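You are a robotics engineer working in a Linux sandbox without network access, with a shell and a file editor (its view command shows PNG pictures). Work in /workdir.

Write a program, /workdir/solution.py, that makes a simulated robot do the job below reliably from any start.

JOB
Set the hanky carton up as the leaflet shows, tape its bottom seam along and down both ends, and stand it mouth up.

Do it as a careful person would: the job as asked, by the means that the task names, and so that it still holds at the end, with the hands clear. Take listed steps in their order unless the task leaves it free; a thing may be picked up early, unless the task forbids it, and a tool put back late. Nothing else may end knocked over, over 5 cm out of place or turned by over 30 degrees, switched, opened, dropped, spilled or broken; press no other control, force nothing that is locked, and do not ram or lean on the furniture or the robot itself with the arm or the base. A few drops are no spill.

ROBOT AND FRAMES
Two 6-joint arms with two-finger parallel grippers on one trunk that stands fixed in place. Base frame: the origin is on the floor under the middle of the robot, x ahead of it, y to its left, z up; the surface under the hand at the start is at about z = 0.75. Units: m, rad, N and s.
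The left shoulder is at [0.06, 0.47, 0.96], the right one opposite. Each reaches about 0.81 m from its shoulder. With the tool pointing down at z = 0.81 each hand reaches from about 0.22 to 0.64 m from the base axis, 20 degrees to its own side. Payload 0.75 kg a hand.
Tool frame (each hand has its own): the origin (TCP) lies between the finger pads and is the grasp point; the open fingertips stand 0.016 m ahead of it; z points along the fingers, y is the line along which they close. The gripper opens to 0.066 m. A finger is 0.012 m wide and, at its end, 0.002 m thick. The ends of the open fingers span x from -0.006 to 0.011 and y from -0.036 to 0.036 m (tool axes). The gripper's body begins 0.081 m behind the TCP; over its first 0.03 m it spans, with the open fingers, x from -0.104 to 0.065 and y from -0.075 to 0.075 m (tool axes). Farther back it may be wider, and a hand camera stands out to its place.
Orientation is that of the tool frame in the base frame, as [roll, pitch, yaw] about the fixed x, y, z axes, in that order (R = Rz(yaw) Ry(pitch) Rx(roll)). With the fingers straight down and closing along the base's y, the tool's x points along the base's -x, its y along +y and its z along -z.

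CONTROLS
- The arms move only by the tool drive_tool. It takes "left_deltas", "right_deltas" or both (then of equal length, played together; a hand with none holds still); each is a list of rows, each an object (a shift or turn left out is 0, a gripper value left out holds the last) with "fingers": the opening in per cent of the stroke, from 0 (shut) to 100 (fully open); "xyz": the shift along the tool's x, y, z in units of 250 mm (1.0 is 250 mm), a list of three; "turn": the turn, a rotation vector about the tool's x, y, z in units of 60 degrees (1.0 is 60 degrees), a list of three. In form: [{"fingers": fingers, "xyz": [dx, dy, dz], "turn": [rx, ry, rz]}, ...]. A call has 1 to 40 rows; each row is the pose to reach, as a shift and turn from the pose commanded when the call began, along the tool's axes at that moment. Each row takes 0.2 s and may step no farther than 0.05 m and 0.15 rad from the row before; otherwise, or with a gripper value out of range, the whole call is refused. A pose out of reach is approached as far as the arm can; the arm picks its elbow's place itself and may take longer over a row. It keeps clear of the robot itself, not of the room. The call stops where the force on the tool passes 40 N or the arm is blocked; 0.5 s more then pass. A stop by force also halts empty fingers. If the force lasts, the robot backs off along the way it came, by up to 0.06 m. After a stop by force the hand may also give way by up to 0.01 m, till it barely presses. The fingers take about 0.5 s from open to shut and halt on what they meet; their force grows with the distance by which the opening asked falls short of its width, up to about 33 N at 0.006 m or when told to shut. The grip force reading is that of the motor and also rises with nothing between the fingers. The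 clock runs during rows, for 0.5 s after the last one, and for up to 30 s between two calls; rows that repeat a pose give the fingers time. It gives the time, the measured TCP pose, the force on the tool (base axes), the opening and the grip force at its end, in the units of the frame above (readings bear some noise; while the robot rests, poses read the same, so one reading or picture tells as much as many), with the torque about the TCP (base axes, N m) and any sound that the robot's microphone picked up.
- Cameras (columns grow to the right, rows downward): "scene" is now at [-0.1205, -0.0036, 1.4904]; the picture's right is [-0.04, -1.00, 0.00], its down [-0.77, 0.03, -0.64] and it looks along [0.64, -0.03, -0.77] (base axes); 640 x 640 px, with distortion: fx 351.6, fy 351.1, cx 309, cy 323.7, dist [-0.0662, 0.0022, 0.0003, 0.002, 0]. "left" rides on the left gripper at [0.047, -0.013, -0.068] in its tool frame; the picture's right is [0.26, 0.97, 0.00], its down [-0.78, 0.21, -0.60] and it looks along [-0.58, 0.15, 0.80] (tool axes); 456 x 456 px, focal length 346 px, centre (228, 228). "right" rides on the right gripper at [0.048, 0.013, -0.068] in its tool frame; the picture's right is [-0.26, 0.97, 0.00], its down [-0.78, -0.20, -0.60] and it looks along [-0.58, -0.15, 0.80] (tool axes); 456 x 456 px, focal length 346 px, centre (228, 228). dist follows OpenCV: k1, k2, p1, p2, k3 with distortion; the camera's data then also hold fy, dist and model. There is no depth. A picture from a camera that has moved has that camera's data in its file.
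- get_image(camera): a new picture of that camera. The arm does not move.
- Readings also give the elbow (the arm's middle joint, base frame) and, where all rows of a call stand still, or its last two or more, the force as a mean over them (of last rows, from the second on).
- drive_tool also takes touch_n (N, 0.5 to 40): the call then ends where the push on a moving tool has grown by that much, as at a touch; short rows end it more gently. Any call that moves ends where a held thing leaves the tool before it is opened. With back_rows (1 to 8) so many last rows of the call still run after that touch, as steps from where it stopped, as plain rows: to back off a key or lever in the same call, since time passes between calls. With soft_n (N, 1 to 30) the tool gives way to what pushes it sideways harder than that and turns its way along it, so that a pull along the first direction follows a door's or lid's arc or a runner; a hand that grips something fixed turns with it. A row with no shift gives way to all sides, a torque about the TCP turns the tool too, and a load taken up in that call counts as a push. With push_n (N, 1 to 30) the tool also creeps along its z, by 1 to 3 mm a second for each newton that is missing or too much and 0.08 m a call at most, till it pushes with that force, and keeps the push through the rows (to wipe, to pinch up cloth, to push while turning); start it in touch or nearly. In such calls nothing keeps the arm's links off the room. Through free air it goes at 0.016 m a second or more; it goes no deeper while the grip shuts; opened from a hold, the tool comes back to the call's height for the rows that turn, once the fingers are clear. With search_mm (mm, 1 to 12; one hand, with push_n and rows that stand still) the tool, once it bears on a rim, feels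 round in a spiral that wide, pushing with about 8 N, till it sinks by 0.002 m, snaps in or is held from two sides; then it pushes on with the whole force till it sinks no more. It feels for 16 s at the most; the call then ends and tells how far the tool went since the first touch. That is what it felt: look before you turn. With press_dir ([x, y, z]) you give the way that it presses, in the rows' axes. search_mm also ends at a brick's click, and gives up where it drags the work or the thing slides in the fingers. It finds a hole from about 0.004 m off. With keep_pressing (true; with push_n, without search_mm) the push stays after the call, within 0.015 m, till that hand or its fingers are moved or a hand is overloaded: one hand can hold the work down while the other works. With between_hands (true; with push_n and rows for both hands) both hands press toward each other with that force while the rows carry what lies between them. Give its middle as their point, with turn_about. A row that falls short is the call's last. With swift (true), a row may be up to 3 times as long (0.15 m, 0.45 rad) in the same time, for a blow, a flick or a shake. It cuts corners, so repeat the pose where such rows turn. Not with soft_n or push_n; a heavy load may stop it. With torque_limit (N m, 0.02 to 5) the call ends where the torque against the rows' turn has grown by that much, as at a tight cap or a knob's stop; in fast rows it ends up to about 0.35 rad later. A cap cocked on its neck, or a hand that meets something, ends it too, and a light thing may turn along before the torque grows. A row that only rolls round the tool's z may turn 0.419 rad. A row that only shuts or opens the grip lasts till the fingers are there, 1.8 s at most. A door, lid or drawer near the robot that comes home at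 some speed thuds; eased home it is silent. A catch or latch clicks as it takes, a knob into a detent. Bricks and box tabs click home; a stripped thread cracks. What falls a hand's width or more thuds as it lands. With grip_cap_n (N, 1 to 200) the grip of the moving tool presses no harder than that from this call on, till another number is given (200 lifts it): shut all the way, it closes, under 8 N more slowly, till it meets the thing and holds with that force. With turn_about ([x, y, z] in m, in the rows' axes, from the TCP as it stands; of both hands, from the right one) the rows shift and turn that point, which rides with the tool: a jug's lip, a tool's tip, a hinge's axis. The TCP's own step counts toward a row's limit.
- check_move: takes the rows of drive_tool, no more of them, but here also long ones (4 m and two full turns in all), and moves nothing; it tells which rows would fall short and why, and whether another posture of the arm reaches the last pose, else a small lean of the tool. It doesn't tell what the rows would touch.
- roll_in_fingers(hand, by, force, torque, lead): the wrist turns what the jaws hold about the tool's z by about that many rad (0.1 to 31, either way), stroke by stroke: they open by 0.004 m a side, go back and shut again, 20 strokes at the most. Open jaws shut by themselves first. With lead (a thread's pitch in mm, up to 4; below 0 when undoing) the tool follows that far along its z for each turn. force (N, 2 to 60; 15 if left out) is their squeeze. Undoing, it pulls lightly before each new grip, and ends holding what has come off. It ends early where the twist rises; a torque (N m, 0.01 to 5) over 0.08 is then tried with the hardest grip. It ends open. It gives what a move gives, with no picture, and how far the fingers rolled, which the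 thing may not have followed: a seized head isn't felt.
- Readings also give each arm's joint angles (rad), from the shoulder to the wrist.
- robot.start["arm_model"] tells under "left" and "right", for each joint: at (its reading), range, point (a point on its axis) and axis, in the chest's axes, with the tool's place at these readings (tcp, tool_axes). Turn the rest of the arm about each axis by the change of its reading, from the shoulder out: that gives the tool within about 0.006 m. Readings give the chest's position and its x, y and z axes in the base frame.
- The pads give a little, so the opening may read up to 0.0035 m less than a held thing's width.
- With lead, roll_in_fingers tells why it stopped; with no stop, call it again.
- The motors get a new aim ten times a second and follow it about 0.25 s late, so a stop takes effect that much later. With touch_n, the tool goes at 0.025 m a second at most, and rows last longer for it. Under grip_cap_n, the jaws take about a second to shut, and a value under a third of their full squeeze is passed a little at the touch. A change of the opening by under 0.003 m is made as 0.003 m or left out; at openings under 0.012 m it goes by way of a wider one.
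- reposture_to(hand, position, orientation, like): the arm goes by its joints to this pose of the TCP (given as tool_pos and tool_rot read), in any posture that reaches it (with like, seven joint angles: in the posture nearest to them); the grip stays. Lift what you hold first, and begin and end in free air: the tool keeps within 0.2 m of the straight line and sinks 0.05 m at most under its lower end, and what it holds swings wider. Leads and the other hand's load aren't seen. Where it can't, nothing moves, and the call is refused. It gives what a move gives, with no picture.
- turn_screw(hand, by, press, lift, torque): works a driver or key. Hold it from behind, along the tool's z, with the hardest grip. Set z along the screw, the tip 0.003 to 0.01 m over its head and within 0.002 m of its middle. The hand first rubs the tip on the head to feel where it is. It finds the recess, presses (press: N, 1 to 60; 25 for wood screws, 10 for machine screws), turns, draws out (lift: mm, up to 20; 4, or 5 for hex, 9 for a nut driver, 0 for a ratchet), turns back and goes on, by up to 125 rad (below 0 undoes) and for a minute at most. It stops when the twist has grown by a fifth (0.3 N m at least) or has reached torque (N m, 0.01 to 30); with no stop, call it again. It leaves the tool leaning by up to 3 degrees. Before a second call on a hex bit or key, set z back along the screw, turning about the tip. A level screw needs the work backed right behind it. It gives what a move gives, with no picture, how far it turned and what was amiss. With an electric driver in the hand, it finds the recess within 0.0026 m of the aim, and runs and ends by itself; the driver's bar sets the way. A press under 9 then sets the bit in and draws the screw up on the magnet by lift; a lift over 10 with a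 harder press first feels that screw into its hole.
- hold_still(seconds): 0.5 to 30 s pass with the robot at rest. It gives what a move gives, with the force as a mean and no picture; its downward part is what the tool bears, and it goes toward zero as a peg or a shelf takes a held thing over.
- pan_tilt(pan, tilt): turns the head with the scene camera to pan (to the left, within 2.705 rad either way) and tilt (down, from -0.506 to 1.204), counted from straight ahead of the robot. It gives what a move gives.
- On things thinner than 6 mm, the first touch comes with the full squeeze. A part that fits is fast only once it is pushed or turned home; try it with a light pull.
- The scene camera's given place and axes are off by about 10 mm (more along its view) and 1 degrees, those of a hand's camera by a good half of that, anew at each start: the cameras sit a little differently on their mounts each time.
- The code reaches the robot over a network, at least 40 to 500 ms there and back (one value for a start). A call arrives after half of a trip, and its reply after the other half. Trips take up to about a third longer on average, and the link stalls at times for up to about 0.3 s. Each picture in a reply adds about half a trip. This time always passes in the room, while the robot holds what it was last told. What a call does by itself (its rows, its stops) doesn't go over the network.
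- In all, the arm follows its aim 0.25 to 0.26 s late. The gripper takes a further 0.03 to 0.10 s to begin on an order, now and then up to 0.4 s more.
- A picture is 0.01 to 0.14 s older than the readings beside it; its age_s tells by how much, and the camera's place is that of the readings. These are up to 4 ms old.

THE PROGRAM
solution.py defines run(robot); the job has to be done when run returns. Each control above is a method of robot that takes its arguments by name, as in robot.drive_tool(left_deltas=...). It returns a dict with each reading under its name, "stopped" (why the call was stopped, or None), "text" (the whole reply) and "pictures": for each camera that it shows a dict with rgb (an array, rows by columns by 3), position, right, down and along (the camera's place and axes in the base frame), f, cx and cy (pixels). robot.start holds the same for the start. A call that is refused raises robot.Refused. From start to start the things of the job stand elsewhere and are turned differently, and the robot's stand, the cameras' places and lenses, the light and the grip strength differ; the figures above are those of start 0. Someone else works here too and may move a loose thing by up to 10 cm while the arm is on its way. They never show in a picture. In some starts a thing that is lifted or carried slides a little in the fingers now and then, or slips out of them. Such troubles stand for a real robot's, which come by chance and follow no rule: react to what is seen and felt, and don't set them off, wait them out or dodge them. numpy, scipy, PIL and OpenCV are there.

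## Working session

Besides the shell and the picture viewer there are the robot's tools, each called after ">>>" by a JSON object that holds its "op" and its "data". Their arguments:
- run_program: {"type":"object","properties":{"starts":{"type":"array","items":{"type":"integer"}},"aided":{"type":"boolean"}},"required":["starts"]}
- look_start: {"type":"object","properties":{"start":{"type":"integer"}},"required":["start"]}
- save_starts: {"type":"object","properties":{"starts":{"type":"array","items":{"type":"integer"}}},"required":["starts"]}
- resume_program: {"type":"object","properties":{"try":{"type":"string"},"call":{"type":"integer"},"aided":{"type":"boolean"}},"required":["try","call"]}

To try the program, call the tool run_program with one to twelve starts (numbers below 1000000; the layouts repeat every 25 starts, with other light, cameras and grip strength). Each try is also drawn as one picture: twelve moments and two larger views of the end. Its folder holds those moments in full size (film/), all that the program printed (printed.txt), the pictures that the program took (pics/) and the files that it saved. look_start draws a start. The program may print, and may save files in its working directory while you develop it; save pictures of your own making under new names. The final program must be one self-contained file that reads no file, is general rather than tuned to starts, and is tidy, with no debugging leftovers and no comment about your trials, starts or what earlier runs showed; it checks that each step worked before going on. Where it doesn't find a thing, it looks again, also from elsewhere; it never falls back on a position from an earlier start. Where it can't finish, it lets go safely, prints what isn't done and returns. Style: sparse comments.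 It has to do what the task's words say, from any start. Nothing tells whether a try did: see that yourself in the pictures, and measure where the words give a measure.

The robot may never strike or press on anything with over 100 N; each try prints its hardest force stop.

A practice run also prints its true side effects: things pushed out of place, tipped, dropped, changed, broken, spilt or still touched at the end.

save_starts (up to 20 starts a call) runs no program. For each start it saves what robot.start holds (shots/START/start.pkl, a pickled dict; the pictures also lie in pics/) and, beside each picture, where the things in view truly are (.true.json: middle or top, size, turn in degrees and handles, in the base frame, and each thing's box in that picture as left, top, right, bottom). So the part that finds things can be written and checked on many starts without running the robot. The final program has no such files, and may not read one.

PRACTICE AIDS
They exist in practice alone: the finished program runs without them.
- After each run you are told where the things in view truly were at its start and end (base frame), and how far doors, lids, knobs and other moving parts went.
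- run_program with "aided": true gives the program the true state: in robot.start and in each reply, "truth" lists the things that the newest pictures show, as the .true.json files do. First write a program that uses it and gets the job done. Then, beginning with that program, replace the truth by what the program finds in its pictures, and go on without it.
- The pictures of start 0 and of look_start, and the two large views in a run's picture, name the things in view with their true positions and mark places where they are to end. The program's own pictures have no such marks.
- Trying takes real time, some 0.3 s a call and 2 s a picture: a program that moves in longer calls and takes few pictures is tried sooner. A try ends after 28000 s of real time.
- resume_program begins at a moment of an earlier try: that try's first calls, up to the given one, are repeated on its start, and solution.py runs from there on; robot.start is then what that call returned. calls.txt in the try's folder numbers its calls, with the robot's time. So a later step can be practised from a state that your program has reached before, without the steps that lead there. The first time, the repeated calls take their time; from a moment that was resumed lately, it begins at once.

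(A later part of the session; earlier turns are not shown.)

```bash
cd /workdir && wc -l f/*.py && cat R LL && cat f/00_head.py f/10_rig.py
```

```text
  239 f/00_head.py
  231 f/10_rig.py
  240 f/20_sight.py
   83 f/30_eyes.py
  135 f/50_open.py
  149 f/55_fold.py
  179 f/60_tape.py
   47 f/70_flip.py
  231 f/80_job.py
  129 f/dev.py
 1663 total
#!/bin/bash
# R run : one-glance report
for d in /workdir/runs/$1*; do echo "== $(basename $d): $(grep '^say step' $d/log.txt | cut -c10- | sed 's/fold_//; s/_seam//' | tr '\n' ' ') $(grep -o 'held \[.*\]' $d/log.txt | tr -s ' ' | tr '\n' ' ')"; grep -E '!!|ENDED|^say [LN]|FAILED' $d/log.txt | grep -v 'heard: \(rip[, ]*\)*\(snap\)\?$\|deck' | cut -c1-${2:-130} | head -${3:-12}; grep 'say contrast' $d/log.txt | awk 'NF<9' | cut -c14- | tr '\n' ' '; echo; grep -A22 Traceback $d/printed.txt; done
#!/bin/bash
# LL [run] from to : compact log
d=$(ls -d /workdir/runs/${1}* | tail -1); awk -v a=${2:-0} -v b=${3:-999} '($1+0>=a && $1+0<=b) || ($1+0==0 && on) {print} {if($1+0>0) on=($1>=a&&$1<=b)}' $d/log.txt | sed 's/\( [lr]\[[^F]*F[^]]*\]\) [lr]\[[^W]*W/\1 W/; s/ [0-9]*s / /' | cut -c1-${4:-130}
import collections
import contextlib
import itertools
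import re

import cv2
import numpy as np
from scipy.ndimage import map_coordinates, maximum_filter
from scipy.optimize import minimize
from scipy.sparse import coo_matrix
from scipy.sparse.csgraph import connected_components
from scipy.spatial.transform import Rotation

X, Y, Z = np.eye(3)
HANDS = ('left', 'right')
SIDE = {'left': -1, 'right': 1}
TABLE = 0.75
OPEN = 0.066
TIP = 0.016
LONG, SHORT, HIGH, FLAP = 0.21, 0.14, 0.11, 0.07
LID = TABLE + FLAP + HIGH + 0.003
FLAT_TOP = TABLE + 0.0115
SHOULDER = {'left': np.array([0.06, 0.47, 0.96]), 'right': np.array([0.06, -0.47, 0.96])}
LIMITS = np.array([[-3.05, 3.05], [-1.81, 1.22], [0.2, 3.1], [-3.05, 3.05], [-1.83, 2.19], [-3.05, 3.05]])
CHAIN = ((2, (0, 0, 0)), (1, (0.06, 0, 0.3)), (1, (0, 0, 0.2)), (2, (0, 0, 0.1)), (1, (0, 0, 0.105)), (2, (0, 0, 0.095)))
STIFFNESS = np.array([80, 110, 110, 52, 100, 11])
FRICTION, SAG = np.radians([[0.1, 0.75, 0.4, 0.22, 0.25, 0.25], [0, -0.37, -0.12, 0, 0, 0]])
rad = np.radians
norm = np.linalg.norm


class Trouble(Exception):
    pass


class OutOfReach(Trouble):
    pass


# ---------------------------------------------------------------- geometry

def unit(v):
    return np.asarray(v, float) / norm(v)


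def rot(v):
    return cv2.Rodrigues(np.array(v, float))[0]


def rvec(R):
    return Rotation.from_matrix(R).as_rotvec()


def wrap(a):
    return (a + np.pi) % (2 * np.pi) - np.pi


def heading(a):
    return np.array([np.cos(a), np.sin(a), 0])


def azimuth(v):
    return np.arctan2(v[1], v[0])


def frame(z, x):
    z = unit(z)
    x = unit(x - z * (z @ x))
    return np.array([x, np.cross(z, x), z]).T


def block(*ranges):
    return np.array(list(itertools.product(*ranges)))


def tool(tip, R, point=(0, 0, TIP)):
    return tip - R @ point, R


def stands(old, new, n):
    """Steps from one stand to another; a stand is a middle and a level axis."""
    turn = wrap(azimuth(new[1]) - azimuth(old[1]))
    return [(old[0] + t * (new[0] - old[0]), rot(Z * turn * t) @ old[1]) for t in np.linspace(0, 1, n + 1)[1:]]


def fk(hand, q):
    p, R, points, axes = SHOULDER[hand], np.eye(3), [], []
    for (axis, link), angle in zip(CHAIN, q):
        a = Z * SIDE[hand] if axis == 2 else Y
        points.append(p)
        axes.append(R @ a)
        R = R @ rot(a * angle)
        p = p + R @ link
    return p, R, np.c_[np.cross(axes, p - np.array(points)), axes].T


def postures(hand, p, R):
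    """Both wrist solutions for a tool pose, and the reach that is left."""
    s, upper, crook = SIDE[hand], np.hypot(0.06, 0.3), np.arctan2(0.06, 0.3)
    w = p - 0.2 * R[:, 2] - SHOULDER[hand]
    bend = np.arccos(np.clip((w @ w - upper ** 2 - 0.09) / (0.6 * upper), -1, 1))
    waist = azimuth(w)
    lift = np.arctan2(np.hypot(w[0], w[1]), w[2]) - np.arctan2(0.3 * np.sin(bend), upper + 0.3 * np.cos(bend)) - crook
    M = (rot(Z * waist) @ rot(Y * (lift + bend + crook))).T @ R
    a, b, c = s * np.arctan2(M[1, 2], M[0, 2]), np.arccos(np.clip(M[2, 2], -1, 1)), s * np.arctan2(M[2, 1], -M[2, 0])
    arm = [s * waist, lift, bend + crook]
    return np.array([arm + [a, b, c], arm + [wrap(a + np.pi), -b, wrap(c + np.pi)]]), upper + 0.3 - norm(w)


def ik(hand, p, R, near):
    return min(postures(hand, p, R)[0], key=lambda q: np.abs(wrap(q - near))[3:] @ [3, 1, 1])


def allowed(q, margin=0.08):
    return np.all(q > LIMITS[:, 0] + margin) and np.all(q < LIMITS[:, 1] - margin)


def posture(hand, pose, bend):
    """The joints for a pose, with the wrist bent to the given side if its range allows."""
    return max(postures(hand, *pose)[0], key=lambda q: 2 * allowed(q, 0.03) + (bend * q[4] > 0))


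def between(a, b, step=0.04, turn=0.12, n=None):
    shift, spin = b[0] - a[0], rvec(b[1] @ a[1].T)
    n = n or int(max(1, np.ceil(norm(shift) / step), np.ceil(norm(spin) / turn)))
    return [(a[0] + shift * k / n, rot(spin * k / n) @ a[1]) for k in range(1, n + 1)]


# ---------------------------------------------------------------- cameras

class View:
    """A picture with its camera; R's columns are right, down and along."""

    def __init__(self, data, name, q=None):
        self.name, self.q, self.rgb = name, q, np.asarray(data['rgb'], np.uint8)
        self.K = np.array([[data['f'], 0, data['cx'] - 0.5], [0, data.get('fy', data['f']), data['cy'] - 0.5], [0, 0, 1]])
        self.dist = np.array(data.get('dist', np.zeros(5)), float)
        self.p = self.told_p = np.array(data['position'], float)
        self.R = self.told_R = Rotation.from_matrix(np.array([data[k] for k in ('right', 'down', 'along')]).T).as_matrix()

    def correct(self, error):
        p, R = self.told_p, self.told_R
        if self.q is not None:
            p0, R0, _ = fk(self.name, self.q)
            p1, R1, _ = fk(self.name, self.q + error[6:])
            p, R = p1 + R1 @ R0.T @ (p - p0), R1 @ R0.T @ R
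        self.p, self.R = p + R @ error[:3], R @ rot(error[3:6])
        return self

    def local_rays(self, uv):
        xy = cv2.undistortPoints(np.array(uv, float).reshape(-1, 1, 2), self.K, self.dist)[:, 0]
        rays = np.c_[xy, np.ones(len(xy))]
        return rays / norm(rays, axis=1, keepdims=True)

    def project(self, points):
        d = (np.asarray(points) - self.p) @ self.R
        depth = np.maximum(d[..., 2], 0.4 * norm(d, axis=-1))
        x, y = d[..., 0] / depth, d[..., 1] / depth
        k1, k2, p1, p2, k3 = self.dist
        r = x * x + y * y
        s = 1 + r * (k1 + r * (k2 + r * k3))
        x, y = x * s + 2 * p1 * x * y + p2 * (r + 2 * x * x), y * s + p1 * (r + 2 * y * y) + 2 * p2 * x * y
        uv = np.stack([self.K[0, 0] * x + self.K[0, 2], self.K[1, 1] * y + self.K[1, 2]], -1)
        return np.where((depth == d[..., 2])[..., None], uv, -1e4)


def finger_mask(views):
    """True where a hand's own open fingers don't hide the room."""
    bright = np.percentile([v.rgb.max(2) for v in views], 75, axis=0)
    return cv2.erode((bright > 0.62 * np.median(bright)).astype(np.uint8), np.ones((15, 15)))


def features(view, mask):
    grey = cv2.GaussianBlur(cv2.cvtColor(view.rgb, cv2.COLOR_RGB2GRAY), (0, 0), 0.6)
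    grey = np.clip(grey * (200 / np.percentile(grey, 95)), 0, 255).astype(np.uint8)
    points, codes = cv2.SIFT_create(1500, contrastThreshold=0.015).detectAndCompute(grey, mask)
    if len(points) < 2:
        return np.zeros((0, 3)), None
    return view.local_rays(np.array([k.pt for k in points]) - 0.25), np.sqrt(codes / codes.sum(1, keepdims=True))


def tracks(views):
    """Spots seen in several views: for each sighting its view, its spot and its ray."""
    masks = {h: finger_mask([v for v in views if v.name == h]) for h in HANDS}
    found = [features(v, masks.get(v.name)) for v in views]
    first = np.cumsum([0] + [len(rays) for rays, _ in found])
    links = [np.zeros((2, 0), int)]
    for i, j in itertools.combinations([k for k, f in enumerate(found) if len(f[0]) > 20], 2):
        likeness = found[i][1] @ found[j][1].T
        second, best = np.sqrt(np.maximum(2 - 2 * np.partition(likeness, -2, axis=1)[:, -2:], 0)).T
        a = np.flatnonzero(best < 0.75 * second)
        b = likeness.argmax(1)[a]
        if len(a) >= 12:
            u, w = found[i][0][a], found[j][0][b]
            _, good = cv2.findEssentialMat(u[:, :2] / u[:, 2:], w[:, :2] / w[:, 2:], np.eye(3), cv2.RANSAC, 0.999, 0.003)
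            if good is not None and np.count_nonzero(good) >= 10:
                links.append(np.array([a + first[i], b + first[j]])[:, good.ravel() > 0])
    links = np.hstack(links)
    spot = connected_components(coo_matrix((np.ones(links.shape[1]), links), (first[-1],) * 2), directed=False)[1]
    view = np.repeat(np.arange(len(views)), np.diff(first))
    _, which, count = np.unique(spot * len(views) + view, return_inverse=True, return_counts=True)
    keep = count[which] == 1
    keep &= np.bincount(spot, keep)[spot] >= 3
    return view[keep], np.unique(spot[keep], return_inverse=True)[1], np.vstack([f[0] for f in found])[keep]


def fit_errors(views):
    """Joint offsets and camera mount errors that make all views agree, and how many sightings of each camera then do."""
    view, spot, local = tracks(views)
    gather = coo_matrix((np.ones(len(spot)), (spot, np.arange(len(spot))))).tocsr()
    mount = [0.005] * 3 + [0.008] * 3
    spread = np.r_[np.tile(mount + [0.025, 0.005, 0.005, 0.06, 0.035, 0.04], 2), [0.01] * 3 + [0.02] * 3]
    split = lambda x: {'left': x[:12], 'right': x[12:24], 'scene': x[24:]}

    def misses(x, weight):
        for v in views:
            v.correct(split(x)[v.name])
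        eyes = np.array([v.p for v in views])[view]
        rays = np.einsum('nij,nj->ni', np.array([v.R for v in views])[view], local)
        M = (np.eye(3) - rays[:, :, None] * rays[:, None]) * weight[:, None, None]
        A = (gather @ M.reshape(-1, 9)).reshape(-1, 3, 3) + 1e-9 * np.eye(3)
        d = np.linalg.solve(A, (gather @ np.einsum('nij,nj->ni', M, eyes))[..., None])[spot, :, 0] - eyes
        far = np.maximum((d * rays).sum(1), 0.01)
        return 350 * np.cross(rays, d) / far[:, None], far, eyes[:, 2] + d[:, 2] - FLAT_TOP

    x, weight = np.zeros(30), np.ones(len(spot))
    for scale in np.maximum(25 * 0.72 ** np.arange(18), 0.6):
        for _ in range(2):
            e, far, height = misses(x, weight)
            trust = (far > 0.08) / (1 + (e ** 2).sum(1) / scale ** 2) + 1e-6
            weight = trust / np.maximum(far, 0.08) ** 2
        flat = np.abs(height) < 0.007
        flat = flat * trust / (1 + ((height - np.median(np.r_[0, height[flat]])) / 0.0015) ** 2)
        flat /= flat.sum() + 30
        e, *J = [np.r_[m.ravel(), flat @ z] for m, _, z in (misses(x + d, weight) for d in 1e-6 * np.eye(31, 30, -1))]
        J = (J - e).T / 1e-6
        weighted = J.T * np.r_[np.repeat(trust, 3) / (2 * scale) ** 2, (scale < 3) / 0.0003 ** 2]
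        x = x - np.linalg.solve(weighted @ J + np.diag(spread ** -2), weighted @ e + x / spread ** 2)
    return split(x), collections.Counter(views[k].name for k in view[norm(misses(x, weight)[0], axis=1) < 1])


# ---------------------------------------------------------------- the robot

SURVEY = {'left': [[0.4, 0.3, 1.4, 0.6, 1.4, 0.3], [0.8, -0.1, 2.2, 1.0, 0.5, 0.1], [0.8, -0.4, 2.3, -0.9, 0.4, 0.6],
                   [0.9, 0.1, 1.4, -1.0, 1.6, -0.2], [1.2, -0.1, 2.0, -1.1, 1.2, -0.9], [1.0, 0.0, 1.6, -0.9, 0.9, -1.9],
                   [0.5, -0.8, 2.3, -0.5, 0.4, -2.4], [0.2, 0.0, 1.4, 0.9, 1.7, -0.4]],
          'right': [[1.1, -0.4, 2.2, -0.4, 0.6, 1.4], [0.9, -0.05, 2.1, -0.3, 0.6, 1.0], [1.0, 0.0, 1.8, -1.1, 0.9, -1.9],
                    [0.2, -0.9, 2.4, 0.0, 0.4, -1.6], [0.3, 0.4, 1.3, 0.6, 1.6, -0.6], [0.7, -0.1, 2.3, 2.1, 0.7, -0.8],
                    [0.5, 0.4, 2.0, 2.3, 1.4, -0.4], [0.1, 0.2, 2.5, 2.1, 1.2, 0.4]]}
GAZES = ((-0.1, 0.9), (-0.45, 0.85), (0.25, 0.85))
PARKED = np.array([0.15, -0.05, 1.45, 0.3, 1.5, 0.0])
DECKS = np.array([[0.18, 0.83], [0.205, 0.8]])
HAND_PARTS = [block((-0.003, 0.003), (-0.036, 0.036), (0, TIP)), block((-0.037, 0.022), (-0.076, 0.076), (-0.08, -0.105)),
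              block((-0.115, -0.03), (-0.022, 0.022), (-0.095, -0.145)), block((0.02, 0.062), (-0.026, 0.026), (-0.07, -0.09)),
              block((-0.03, 0.03), (-0.03, 0.03), (-0.1, -0.2))]
HULL = np.vstack(HAND_PARTS)
EMPTY = (0, np.zeros(3), TIP * Z)


def displaced(hand, pose, q, offsets):
    p0, R0, _ = fk(hand, q)
    p1, R1, _ = fk(hand, q + offsets)
    return pose[0] + p1 - p0, R1 @ R0.T @ pose[1]


def joint_step(hand, q, shift, spin):
    J = fk(hand, q)[2] * np.c_[[1, 1, 1, 0.2, 0.2, 0.2]]
    return J.T @ np.linalg.solve(J @ J.T + 3e-4 * np.eye(6), np.r_[shift, 0.2 * spin])


def off_trunk(p, R):
    """The room between a hand and the robot's own base."""
    return ((p + HULL @ R.T)[:, None, [0, 2]] - DECKS).max(2).min()


def reachable(poses, margin=0.012, room=0.004):
    return all(left > margin and any(map(allowed, qs)) and off_trunk(*poses[h]) > room
               for h, (qs, left) in ((h, postures(h, *pose)) for h, pose in poses.items()))


def thinned(hand, path):
    """Tool poses along a fine joint path, one for each row."""
    poses, out, last = [fk(hand, q)[:2] for q in path], [], 0
    for k in range(1, len(path) - 1):
        a, b = poses[last], poses[k + 1]
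        if norm(b[0] - a[0]) > 0.04 or norm(rvec(b[1] @ a[1].T)) > 0.13 or np.abs(path[k + 1] - path[last]).max() > 0.18:
            out.append(poses[k])
            last = k
    return out + poses[-1:]


class Rig:
    """Both arms, moved and read in true base coordinates."""

    def __init__(self, robot):
        self.robot, self.reply = robot, robot.start
        self.error = {'left': np.zeros(12), 'right': np.zeros(12), 'scene': np.zeros(6)}
        self.sent = {h: self.told(h) for h in HANDS}
        self.aim, self.trim, self.push, self.drag = {}, {}, {}, {}
        self.load = {h: EMPTY for h in HANDS}
        self.heard, self.head = [], None
        self.relax(*HANDS)

    def told(self, hand):
        return np.array(self.reply[hand + '_tool_pos']), Rotation.from_euler('xyz', self.reply[hand + '_tool_rot']).as_matrix()

    def told_joints(self, hand):
        return np.delete(self.reply[hand + '_joint angles'], 2)

    def joints(self, hand):
        return self.told_joints(hand) + self.error[hand][6:]

    def pose(self, hand):
        return displaced(hand, self.told(hand), self.told_joints(hand), self.error[hand][6:])

    def force(self, hand):
        return np.array(self.reply[hand + '_force'])

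    def width(self, hand):
        return self.reply[hand + '_width']

    def look(self, camera):
        data = self.robot.get_image(camera=camera)['pictures'][camera]
        return View(data, camera, self.told_joints(camera) if camera in HANDS else None).correct(self.error[camera])

    def gaze(self, pan, tilt):
        if self.head != (pan, tilt):
            self.reply, self.head = self.robot.pan_tilt(pan=pan, tilt=tilt), (pan, tilt)

    def wait(self, seconds):
        self.reply = self.robot.hold_still(seconds=seconds)

    def drive(self, paths, grip=None, push=None, **options):
        """Plays a list of poses for each hand while its push changes to the given force."""
        n, told = max(map(len, paths.values())), {}
        for h, path in paths.items():
            forces = np.linspace(self.push[h], (push or {}).get(h, np.zeros(3)), n + 1)[1:]
            last, told[h], self.push[h] = ik(h, *self.aim[h], self.joints(h)), [self.sent[h]], forces[-1]
            for pose, force in zip(path + path[-1:] * (n - len(path)), forces):
                q = ik(h, *pose, last)
                self.drag[h] = np.clip(self.drag[h] + wrap(q - last) / 0.006, -1, 1)
                self.trim[h] = self.trim[h] * np.exp(-norm(fk(h, last)[0] - pose[0]) / 0.05)
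                weight, middle, nose = self.load[h]
                wrench = np.r_[force + weight * Z, np.cross(pose[1] @ nose, force) + np.cross(pose[1] @ middle, weight * Z)]
                lead = self.trim[h] + SAG + FRICTION * self.drag[h] + wrench @ fk(h, q)[2] / STIFFNESS
                told[h].append(displaced(h, pose, q, lead - self.error[h][6:]))
                last = q
        rows = {h: [] for h in paths}
        for k in range(n):
            parts = max(len(between(*told[h][k:k + 2], 0.048, 0.145)) for h in paths)
            for h in paths:
                rows[h] += between(*told[h][k:k + 2], n=parts)
        for k in range(0, len(next(iter(rows.values()))), 40):
            self.send({h: r[k:k + 40] for h, r in rows.items()}, grip, options)
        self.aim.update({h: path[-1] for h, path in paths.items()})

    def send(self, rows, grip, options):
        deltas = {}
        for h, poses in rows.items():
            p0, R0 = self.sent[h]
            width = grip.get(h) if isinstance(grip, dict) else grip
            fingers = {} if width is None else {'fingers': float(np.clip(100 * width / OPEN, 0, 100))}
            deltas[h + '_deltas'] = [{'xyz': ((p - p0) @ R0 / 0.25).tolist(), 'turn': (rvec(R0.T @ R) / rad(60)).tolist(), **fingers}
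                                     for p, R in poses]
        self.reply = self.robot.drive_tool(**deltas, **options)
        text = self.reply['text']
        self.heard += re.findall(r'\w+', ' '.join(re.findall('heard: (.*)', text)))
        self.sent.update({h: poses[-1] for h, poses in rows.items()})
        if 'left the tool' in text:
            self.load['right'] = EMPTY
        if self.reply['stopped'] or 'as far as the arm can' in text:
            self.sent.update({h: self.told(h) for h in rows})
            self.relax(*rows)
            raise Trouble(self.reply['stopped']) if self.reply['stopped'] else OutOfReach('a pose is out of reach')

    def move(self, ways, grip=None, step=0.04, passes=0, **options):
        """Straight moves through the given poses, the hands in step; the soft joints' lag is trimmed out, except along a push."""
        ways = {h: [self.aim[h]] + (w if isinstance(w, list) else [w]) for h, w in ways.items()}
        paths = {h: [] for h in ways}
        for k in range(max(map(len, ways.values())) - 1):
            legs = {h: (w[min(k, len(w) - 1)], w[min(k + 1, len(w) - 1)]) for h, w in ways.items()}
            n = max(len(between(*leg, step)) for leg in legs.values())
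            for h, leg in legs.items():
                paths[h] += between(*leg, n=n)
        for _ in range(passes + 1):
            self.drive(paths, grip, **options)
            worst = 0
            for h in ways:
                (p, R), force = self.pose(h), self.push[h]
                lag = self.aim[h][0] - p
                lag -= force * (lag @ force) / (force @ force + 1e-6)
                change = joint_step(h, self.joints(h), lag, rvec(self.aim[h][1] @ R.T))
                self.drag[h] = np.clip(self.drag[h] + change / 0.01, -1, 1)
                self.trim[h], worst = np.clip(self.trim[h] + 0.7 * change, -0.05, 0.05), max(worst, norm(lag))
            if worst < 0.002:
                break
            paths = {h: [self.aim[h]] for h in ways}

    def lower(self, hand, pose):
        """Goes down to a pose unless something is felt on the way; tells whether it got there."""
        with contextlib.suppress(Trouble):
            self.move({hand: pose}, step=0.008, touch_n=12)
        return self.pose(hand)[0][2] < pose[0][2] + 0.008

    def by(self, hand, shift):
        return self.aim[hand][0] + shift, self.aim[hand][1]

    def relax(self, *hands):
        for h in hands:
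            self.aim[h], self.push[h] = self.pose(h), np.zeros(3)
            self.trim[h], self.drag[h] = np.zeros((2, 6))

    def grip(self, hand, width, **options):
        self.reply = self.robot.drive_tool(**{hand + '_deltas': [{'fingers': 100 * width / OPEN}]}, **options)
        return self.width(hand)

    def swing(self, goals, grip=None, via=None, bend=1):
        """Free moves to postures or poses: the wrist goes by its joints, the tool along a line through the via points."""
        paths, ends = {}, {}
        for h, goal in goals.items():
            start = ik(h, *self.aim[h], self.joints(h))
            ends[h] = posture(h, goal, bend) if isinstance(goal, tuple) else np.array(goal, float)
            line = np.array([self.aim[h][0], *(via or {}).get(h, []), fk(h, ends[h])[0]])
            gone = np.r_[0, np.cumsum(norm(np.diff(line, axis=0), axis=1) + 1e-6)]
            q, fine = start, [start]
            for t in np.linspace(0, 1, 161)[1:-1]:
                q = np.r_[q[:3], (start + t * (ends[h] - start))[3:]]
                for _ in range(2):
                    p, _, J = fk(h, q)
                    J = J[:3, :3]
                    q[:3] += J.T @ np.linalg.solve(J @ J.T + 1e-4 * np.eye(3), [np.interp(t * gone[-1], gone, c) for c in line.T] - p)
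                fine.append(q)
            paths[h], self.trim[h] = thinned(h, fine + [ends[h]]), np.zeros(6)
        with contextlib.suppress(OutOfReach):
            self.drive(paths, grip)
        for h, q in ends.items():
            p, R = paths[h][-1]
            if np.abs(self.joints(h) - q).max() > 0.6 or norm(self.pose(h)[0] - p) > 0.04 or norm(self.aim[h][0] - p) > 1e-6:
                high = p + np.clip(1.02 - p[2], 0, 0.12) * Z, R
                self.reposture(h, ik(h, *high, q) if reachable({h: high}) else q)
                self.move({h: (p, R)}, grip, step=0.025)

    def reposture(self, hand, q):
        told = q - self.error[hand][6:]
        p, R, _ = fk(hand, told)
        try:
            self.reply = self.robot.reposture_to(hand=hand, position=p.tolist(), like=np.insert(told, 2, 0).tolist(),
                                                 orientation=Rotation.from_matrix(R).as_euler('xyz').tolist())
        except self.robot.Refused as refusal:
            raise Trouble(str(refusal))
        self.sent[hand], self.aim[hand], self.trim[hand] = (p, R), fk(hand, q)[:2], np.zeros(6)

    def park(self, *hands):
        self.swing({h: PARKED for h in hands}, via={h: [np.r_[self.aim[h][0][:2], max(1.06, self.aim[h][0][2])]] for h in hands})

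    def calibrate(self):
        """Shows the room to all three cameras until enough of its spots agree."""
        views = []
        for gaze in GAZES:
            self.gaze(*gaze)
            for left, right in zip(*SURVEY.values()):
                self.swing({'left': left, 'right': right}, OPEN)
                views += [self.look(h) for h in HANDS]
            self.park(*HANDS)
            views.append(self.look('scene'))
            self.error, agree = fit_errors(views)
            self.relax(*HANDS)
            if agree['scene'] > 25 and min(agree[h] for h in HANDS) > 200:
                return
        raise Trouble('the cameras do not agree on where things are')
```

```bash
cd /workdir && cat f/20_sight.py f/30_eyes.py
```

```text
# ---------------------------------------------------------------- fitting outlines to pictures

DIRECTIONS = 12


def arm_mask(view, joints):
    """True where the arms may hide the room."""
    mask = np.zeros(view.rgb.shape[:2], np.uint8)
    for hand, q in joints.items():
        p, R, _ = fk(hand, q)
        parts = [p + part @ R.T for part in HAND_PARTS + [np.r_[HAND_PARTS[0], block((-0.02, 0.02), (-0.055, 0.055), (-0.06, -0.08))]]]
        links = np.array([fk(hand, q[:k])[0] for k in (2, 4)])
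        parts += [t * links[0] + (1 - t) * links[1] + block(*[(-0.03, 0.03)] * 3) for t in np.linspace(0, 1, 12) if view.name != hand]
        for uv in map(view.project, parts):
            if uv.min() > -1e4:
                cv2.fillConvexPoly(mask, cv2.convexHull(uv.astype(np.int32)), 1)
    return cv2.dilate(mask, np.ones((5, 5)))


def tones(rgb):
    """Brightness, warmth and greenness on a log scale."""
    mix = np.array([[0.33, 0.33, 0.33], [1.2, 0, -1.2], [-0.8, 1.6, -0.8]], np.float32)
    return np.log(rgb.astype(np.float32) + 0.12 * float(np.percentile(rgb, 90))) @ mix.T


def blueness(rgb):
    warmth = tones(rgb)[..., 1]
    return np.clip(np.median(warmth[200:450, 150:550]) - warmth, 0.3, 1.6)


class Sight:
    """How surely a picture shows an edge, by direction and pixel: sharp for fitting, soft for searching."""

    def __init__(self, view, hidden, layers, least=0.03):
        self.view, self.hidden = view, hidden
        y, x = np.mgrid[-7:8, -7:8]
        power = []
        for a in np.arange(DIRECTIONS) * np.pi / DIRECTIONS:
            along, across = x * np.cos(a) + y * np.sin(a), y * np.cos(a) - x * np.sin(a)
            kernel = across * np.exp(-0.5 * ((along / 2.6) ** 2 + (across / 0.85) ** 2))
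            power.append((cv2.filter2D(layers, -1, 2 * kernel / np.abs(kernel).sum()).reshape(*hidden.shape, -1) ** 2).sum(2))
        noise = 9 * np.median(np.array(power)[:, ::3, ::3]) + least ** 2
        self.sharp, self.soft = [], []
        for k, p in enumerate(power):
            a = k * np.pi / DIRECTIONS
            sides = [cv2.warpAffine(p, np.array([[1, 0, -s * np.sin(a)], [0, 1, s * np.cos(a)]]), p.shape[::-1]) for s in (1, -1)]
            edge = (p >= np.maximum(*sides)) * p / (p + noise + 4 * power[k - DIRECTIONS // 2]) * (hidden == 0)
            edge = edge.astype(np.float32) * max(abs(np.sin(a)), abs(np.cos(a))) ** -1
            clutter = cv2.GaussianBlur(edge, (0, 0), 7)
            self.sharp.append(2.8 * (cv2.GaussianBlur(edge, (0, 0), 1.0) - clutter))
            self.soft.append(8 * (cv2.GaussianBlur(edge, (0, 0), 2.4) - clutter))
        self.sharp, self.soft = np.array(self.sharp + self.sharp[:1]), np.array(self.soft + self.soft[:1])

    def match(self, strokes, soft=False, order=1):
        """The length of edge, in pixels, that is found along short strokes (..., n, 2, 3)."""
        uv = self.view.project(strokes)
        middle, d = (uv[..., 0, :] + uv[..., 1, :]) / 2, uv[..., 1, :] - uv[..., 0, :]
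        where = [np.arctan2(d[..., 1], d[..., 0]) % np.pi * DIRECTIONS / np.pi, middle[..., 1], middle[..., 0]]
        return (map_coordinates(self.soft if soft else self.sharp, where, order=order) * np.hypot(d[..., 0], d[..., 1])).sum(-1)

    def rate(self, strokes):
        """The share of an outline that is seen, and its merit; strokes that fall on each other count once."""
        uv = self.view.project(strokes)
        middle, d = uv.mean(1), uv[:, 1] - uv[:, 0]
        length = norm(d, axis=1) + 1e-6
        along, across = d / length[:, None], d[:, ::-1] * [1, -1] / length[:, None]
        ahead, aside = (middle @ axis.T - (middle * axis).sum(1) for axis in (along, across))
        overlap = np.clip((length[:, None] + length) / 2 - np.abs(ahead), 0, np.minimum(length[:, None], length)) / length
        weight = 1 / np.maximum((overlap * np.exp(-(aside / 2.5) ** 2) * (along @ along.T) ** 16).sum(0), 1)
        found = self.match(strokes[:, None]) @ weight
        clear = (length * map_coordinates(1 - self.hidden, middle.T[::-1], order=0)) @ weight
        return found / (clear + 20), found - 0.15 * clear

    def search(self, strokes_at, spots, yaws, keep=6):
        """The best few stands (x, y, yaw) of an outline on a grid of spots (rows, columns, 3)."""
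        scores = np.array([self.match(strokes_at(yaw) + spots[:, :, None, None], True, 0) for yaw in yaws])
        peaks = np.argwhere(scores == maximum_filter(scores, 5))
        peaks = sorted(peaks, key=lambda k: -scores[tuple(k)])[:keep]
        return [np.r_[spots[i, j, :2], yaws[k]] for k, i, j in peaks]

    def refine(self, strokes_of, start, steps, doubt=np.inf, soft=(True, False)):
        x = np.zeros(len(start))
        for blurred in soft:
            cost = lambda x: np.sum((x / doubt) ** 2) - self.match(strokes_of(start + x * steps), blurred)
            simplex = x + np.eye(len(x) + 1, len(x), -1) * (1 if blurred else 0.5)
            x = minimize(cost, x, method='Nelder-Mead', options={'initial_simplex': simplex, 'xatol': 0.03, 'fatol': 0.05}).x
        return start + x * steps


def grid(x, y, step):
    return np.stack(np.broadcast_arrays(np.arange(*x, step)[:, None], np.arange(*y, step), 0), -1)


def strokes_along(lines, step):
    strokes = []
    for line in lines:
        for a, b in zip(line, line[1:]):
            t = np.linspace(0, 1, int(norm(b - a) / step + 0.01) + 2)[:, None]
            strokes.append(np.stack([a + t[:-1] * (b - a), a + t[1:] * (b - a)], 1))
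    return np.vstack(strokes)


def silhouettes(solids, eye):
    """The closed outlines of convex solids as seen from eye."""
    axes = frame(solids[0].mean(0) - eye, [0.3, 0.5, 0.7])
    rays = [(solid - eye) @ axes for solid in solids]
    hulls = [cv2.convexHull((d[:, :2] / d[:, 2:]).astype(np.float32), returnPoints=False)[:, 0] for d in rays]
    return [solid[np.r_[hull, hull[0]]] for solid, hull in zip(solids, hulls)]


def in_view(strokes, sheets, eye):
    """Which strokes no rectangular sheet hides from eye."""
    points = strokes.mean(1)[:, None]
    origin, a, b = sheets[:, 0], sheets[:, 1] - sheets[:, 0], sheets[:, 3] - sheets[:, 0]
    normal, ray = np.cross(a, b), (eye - points) / norm(eye - points, axis=-1, keepdims=True)
    t = ((origin - points) * normal).sum(-1) / ((ray * normal).sum(-1) + 1e-12)
    hit = points + t[..., None] * ray - origin
    inside = [np.abs((hit * side).sum(-1) / (side * side).sum(-1) - 0.5) < 0.5 for side in (a, b)]
    return ~((t > 0.001) & inside[0] & inside[1]).any(1)


# ---------------------------------------------------------------- the carton and the gun

Carton = collections.namedtuple('Carton', 'rest shear flaps place u seen merit')


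def carton_sheets(shear, flaps):
    """Walls, flaps and label in the carton's own axes: x along the long walls, y toward the mouth, z toward the label.
    The bottom flaps' angles go front, right, back, left."""
    long, short = 0.1065 * X, 0.0722 * np.array([np.cos(rad(shear)), 0, np.sin(rad(shear))])
    corners, sheets = np.array([-long - short, long - short, long + short, short - long]), []
    for k, (a, b, angle) in enumerate(zip(corners, np.roll(corners, -1, 0), flaps)):
        along, half = unit(b - a), 0.0555 - 0.003 * (k % 2)
        sheets.append([a - half * Y, b - half * Y, b + half * Y, a + half * Y])
        a, b = a + 0.002 * along, b - 0.002 * along
        bent = np.sin(rad(angle)) * np.cross(along, Y) - np.cos(rad(angle)) * Y
        for hinge, reach in ((half * Y, FLAP * Y), (-half * Y, (FLAP + 0.0015) * bent)):
            sheets.append([a + hinge, a + hinge + reach, b + hinge + reach, b + hinge])
    label = short + block((-0.088, 0.012), (-0.0365, 0.0365), (0.002,))
    return np.array(sheets + [label[[0, 1, 3, 2]], label[[3, 2, 0, 1]]])


def carton_pose(rest, x):
    """The middle and the axes of a carton that lies, stands bottom up or stands mouth up at x = (x, y, yaw, shear)."""
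    u = heading(x[2])
    mouth, height = {'lying': (np.cross(Z, u), 0.002 + 0.0722 * np.sin(rad(x[3]))), 'bottom up': (-Z, 0.1255), 'mouth up': (Z, 0.057)}[rest]
    return np.array([x[0], x[1], TABLE + height]), np.array([u, mouth, np.cross(u, mouth)]).T


def carton_strokes(rest, x, flaps, step, eye=None):
    """The carton's edges; with an eye, also which of them it can see."""
    middle, axes = carton_pose(rest, x)
    sheets = middle + carton_sheets(x[3], flaps) @ axes.T
    strokes = strokes_along(sheets, step)
    return strokes if eye is None else (strokes, in_view(strokes, sheets, eye))


def fit_carton(sight, shape, spots, yaws):
    """Fits a shape (rest, shear, flaps) to a picture; the flaps are taken as expected unless the picture clearly differs."""
    (rest, shear, expected), eye, centre = shape, sight.view.p, spots.mean((0, 1))

    def visible(x, flaps, step=0.009):
        strokes, shown = carton_strokes(rest, x, flaps, step, eye)
        return strokes[shown]

    def polish(x, flaps):
        shown = carton_strokes(rest, x, flaps, 0.009, eye)[1]
        steps = [0.005, 0.005, 0.03, 3 * (shear > 5)]
        return sight.refine(lambda x: carton_strokes(rest, x, flaps, 0.009)[shown], x, steps, np.array([99, 99, 99, 1.4]))

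    def merit(x, flaps):
        return sight.rate(visible(x, flaps))[1] - 15 * np.sum(np.abs(flaps - expected) > 9) - ((x[3] - shear) / 4) ** 2

    flaps = np.array(expected)
    stands = sight.search(lambda yaw: visible([*centre[:2], yaw, shear], flaps, 0.03) - centre, spots, yaws)
    x = max((polish(np.r_[stand, shear], flaps) for stand in stands), key=lambda x: merit(x, flaps))
    if rest == 'bottom up' and min(expected) < 80:
        for k in (1, 3, 0, 2):
            tries = [np.where(np.arange(4) == k, angle, flaps) for angle in range(-12, 100 if k % 2 else 70, 3)]
            flaps = max(tries, key=lambda flaps: merit(x, flaps))
        x = polish(x, flaps)
    return Carton(rest, x[3], flaps, np.r_[x[:2], TABLE], heading(x[2]), sight.rate(visible(x, flaps))[0], merit(x, flaps))


def disc(x, y, r, *heights):
    return np.array([[x, y, z] + r * heading(a) for z in heights for a in np.arange(24) * np.pi / 12])


GUN_BLUE = [disc(0, 0, 0.036, 0.025), block((-0.188, -0.064), (-0.0365, -0.0155), (-0.013, 0.015))]
GUN_REST = [disc(0, 0, 0.053, -0.024, 0.024), disc(0, 0, 0.053, 0.024), disc(0.1055, -0.06, 0.012, -0.024, 0.024),
            np.array([[x, y, z] for x, y in ((-0.07, 0.025), (-0.07, -0.037), (0.115, -0.066), (0.03, 0.025)) for z in (-0.029, -0.026)])]
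GUN_HEIGHT = TABLE + 0.029


def fit_lying_gun(sight, spots):
    """Finds the blue hub and handle; gives how well they are seen, and the gun's origin and axes."""
    def outline(x, step=0.008):
        origin, G = np.array([x[0], x[1], GUN_HEIGHT]), rot(Z * x[2])
        return origin, G, strokes_along(silhouettes(GUN_BLUE, (sight.view.p - origin) @ G), step)

    def placed(x, local):
        return [x[0], x[1], GUN_HEIGHT] + local @ rot(Z * x[2]).T

    centre, fits = spots.mean((0, 1)), []
    for x in sight.search(lambda yaw: placed([0, 0, yaw], outline([*centre[:2], yaw], 0.025)[2]), spots, rad(np.arange(-180, 180, 8)), 3):
        local = outline(x)[2]
        x = sight.refine(lambda x: placed(x, local), x, [0.005, 0.005, 0.05])
        fits.append((*sight.rate(placed(x, local)), outline(x)[:2]))
    return max(fits, key=lambda fit: fit[1])[::2]


def fit_held_gun(sight, origin, G):
    """Starts from where the gun should be; it may have turned between the fingers."""
    def moved(x):
        turned = G @ rot(x[3:])
        return origin + G @ (HANDLE + x[:3]) - turned @ HANDLE, turned

    def strokes(x):
        origin, turned = moved(x)
        return origin + local @ turned.T

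    local = strokes_along(silhouettes(GUN_BLUE + GUN_REST, (sight.view.p - origin) @ G), 0.008)
    tries = block(np.arange(-0.016, 0.017, 0.004), (0,), np.arange(-0.012, 0.013, 0.004), (0,), rad(np.arange(-12, 31, 2)), (0,))
    x = tries[np.argmax(sight.match(np.array([strokes(x) for x in tries]), True, 0))]
    for soft in (True, False):
        local = strokes_along(silhouettes(GUN_BLUE + GUN_REST, (sight.view.p - moved(x)[0]) @ moved(x)[1]), 0.008)
        x = sight.refine(strokes, x, [0.003] * 3 + [0.02] * 3, np.array([3, 0.3, 3, 0.5, 3, 0.5]), (soft,))
    return sight.rate(strokes(x))[0], moved(x)


def tape_contrast(view, start, along, across, pieces):
    """For each 2 cm of a strip, how much its colour differs from the card on both sides."""
    a, b = np.meshgrid(np.linspace(-0.06, 0.06, 61), np.linspace(0.004, 0.016, 7))
    points = start + (b + 0.02 * np.arange(pieces)[:, None, None])[..., None] * along + a[..., None] * across
    patch = cv2.remap(view.rgb, view.project(points).astype(np.float32).reshape(-1, 61, 2), None, cv2.INTER_LINEAR)
    colour = tones(patch).reshape(pieces, 7, 61, 3).mean(1) * [0.5, 1, 1]
    return max((np.min([norm(np.median(colour[:, k + 11:k + 32], 1) - colour[:, k + side:k + side + 6].mean(1), axis=1)
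                        for side in (1, 37)], 0) for k in range(18)), key=np.sum)


FLAT, TUBE = ('lying', 2, (0, 0, 0, 0)), ('lying', 86, (0, 0, 0, 0))
STANDING, ONE_IN, TWO_IN, CREASED, FOLDED, CLOSED = (('bottom up', 88, flaps) for flaps in (
    (0, 0, 0, 0), (0, 0, 0, 54), (0, 54, 0, 54), (0, 90, 0, 90), (45, 90, 45, 90), (90, 90, 90, 90)))
UPRIGHT = ('mouth up', 89, (90, 90, 90, 90))
SHAPES = (FLAT, TUBE, STANDING, ONE_IN, TWO_IN, CREASED, FOLDED, CLOSED, UPRIGHT)
NEAR = grid((0.33, 0.56), (-0.2, 0.15), 0.008), rad(np.arange(-130, -14, 5))
WIDE = grid((0.26, 0.68), (-0.42, 0.34), 0.01)


class Eyes:
    """Finds things with the head's camera."""

    def __init__(self, rig):
        self.rig = rig

    def sights(self, layers=tones, least=0.03):
        """Looks from one direction after the other; a few pictures are averaged against the grain."""
        for gaze in GAZES:
            self.rig.gaze(*gaze)
            views = [self.rig.look('scene') for _ in range(3)]
            hidden = arm_mask(views[0], {h: self.rig.joints(h) for h in HANDS})
            yield Sight(views[0], hidden, layers(np.mean([view.rgb for view in views], 0)), least)

    def table_edge(self):
        """The farthest line that runs across nearly all of the near side."""
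        xs = np.arange(0.17, 0.37, 0.002)
        line = strokes_along([np.array([[0, -0.45, TABLE], [0, 0.35, TABLE]])], 0.01)[:80].reshape(10, 8, 2, 3)
        for sight in self.sights():
            found = [sight.match(line @ rot(Z * a) + xs[:, None, None, None, None] * X) for a in rad(np.arange(-3, 3.1, 0.5))]
            found = np.sort(found)[..., :7].mean(2).max(0)
            edges = xs[(found == maximum_filter(found, 7)) & (found > 7)]
            if len(edges):
                return edges[-1]
        raise Trouble("the table's edge is not to be seen")

    def carton(self, *shapes):
        """The carton in the best fitting of the given shapes."""
        for sight in self.sights():
            for wide in (False, True)[shapes[0] == FLAT:]:
                fits = [fit_carton(sight, shape, *((WIDE, rad(np.arange(-160, 200 if shape[0] == 'lying' else 20, 5))) if wide else NEAR))
                        for shape in shapes]
                best = max(fits, key=lambda fit: fit.merit)
                if best.seen > (0.22 if wide else 0.26) and best.merit > 55:
                    return best
        raise Trouble('the carton is not to be seen as it should be')

    def gun(self):
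        for sight in self.sights(blueness, 0.1):
            seen, pose = fit_lying_gun(sight, grid((0.26, 0.68), (-0.64, 0.3), 0.008))
            if seen > 0.3:
                return pose
        raise Trouble('the tape gun is not to be seen')

    def held_gun(self):
        """The gun's origin and axes in the tool frame."""
        p, R = self.rig.pose('right')
        for sight in self.sights():
            seen, (origin, G) = fit_held_gun(sight, p + R @ HELD[0], R @ HELD[1])
            if seen > 0.22 and norm(origin + G @ HANDLE - p) < 0.015:
                return (origin - p) @ R, R.T @ G
        raise Trouble('the tape gun sits badly in the hand')

    def again(self, old):
        return self.carton((old.rest, old.shear, tuple(old.flaps)))

    def confirm_carton(self, old):
        new = self.again(old)
        if norm(new.place - old.place) > 0.013 or norm(new.u - old.u) > 0.1:
            raise Trouble('the carton has moved')

    def confirm_gun(self, origin, G):
        new = self.gun()
        if norm(new[0] - origin) > 0.008 or np.abs(new[1] - G).max() > 0.08:
            raise Trouble('the tape gun has moved')

    def tail_is_long(self, camera, place, out):
        first, second = tape_contrast(self.rig.look(camera), np.r_[place[:2], LID] + 0.108 * out, -Z, np.cross(Z, out), 2)
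        return first > 0.07 and second > 0.4 * first

    def seam_is_taped(self, place, u):
        return np.sum(tape_contrast(self.rig.look('scene'), np.r_[place[:2], LID] - 0.1 * u, u, np.cross(Z, u), 10) > 0.05) >= 8
```

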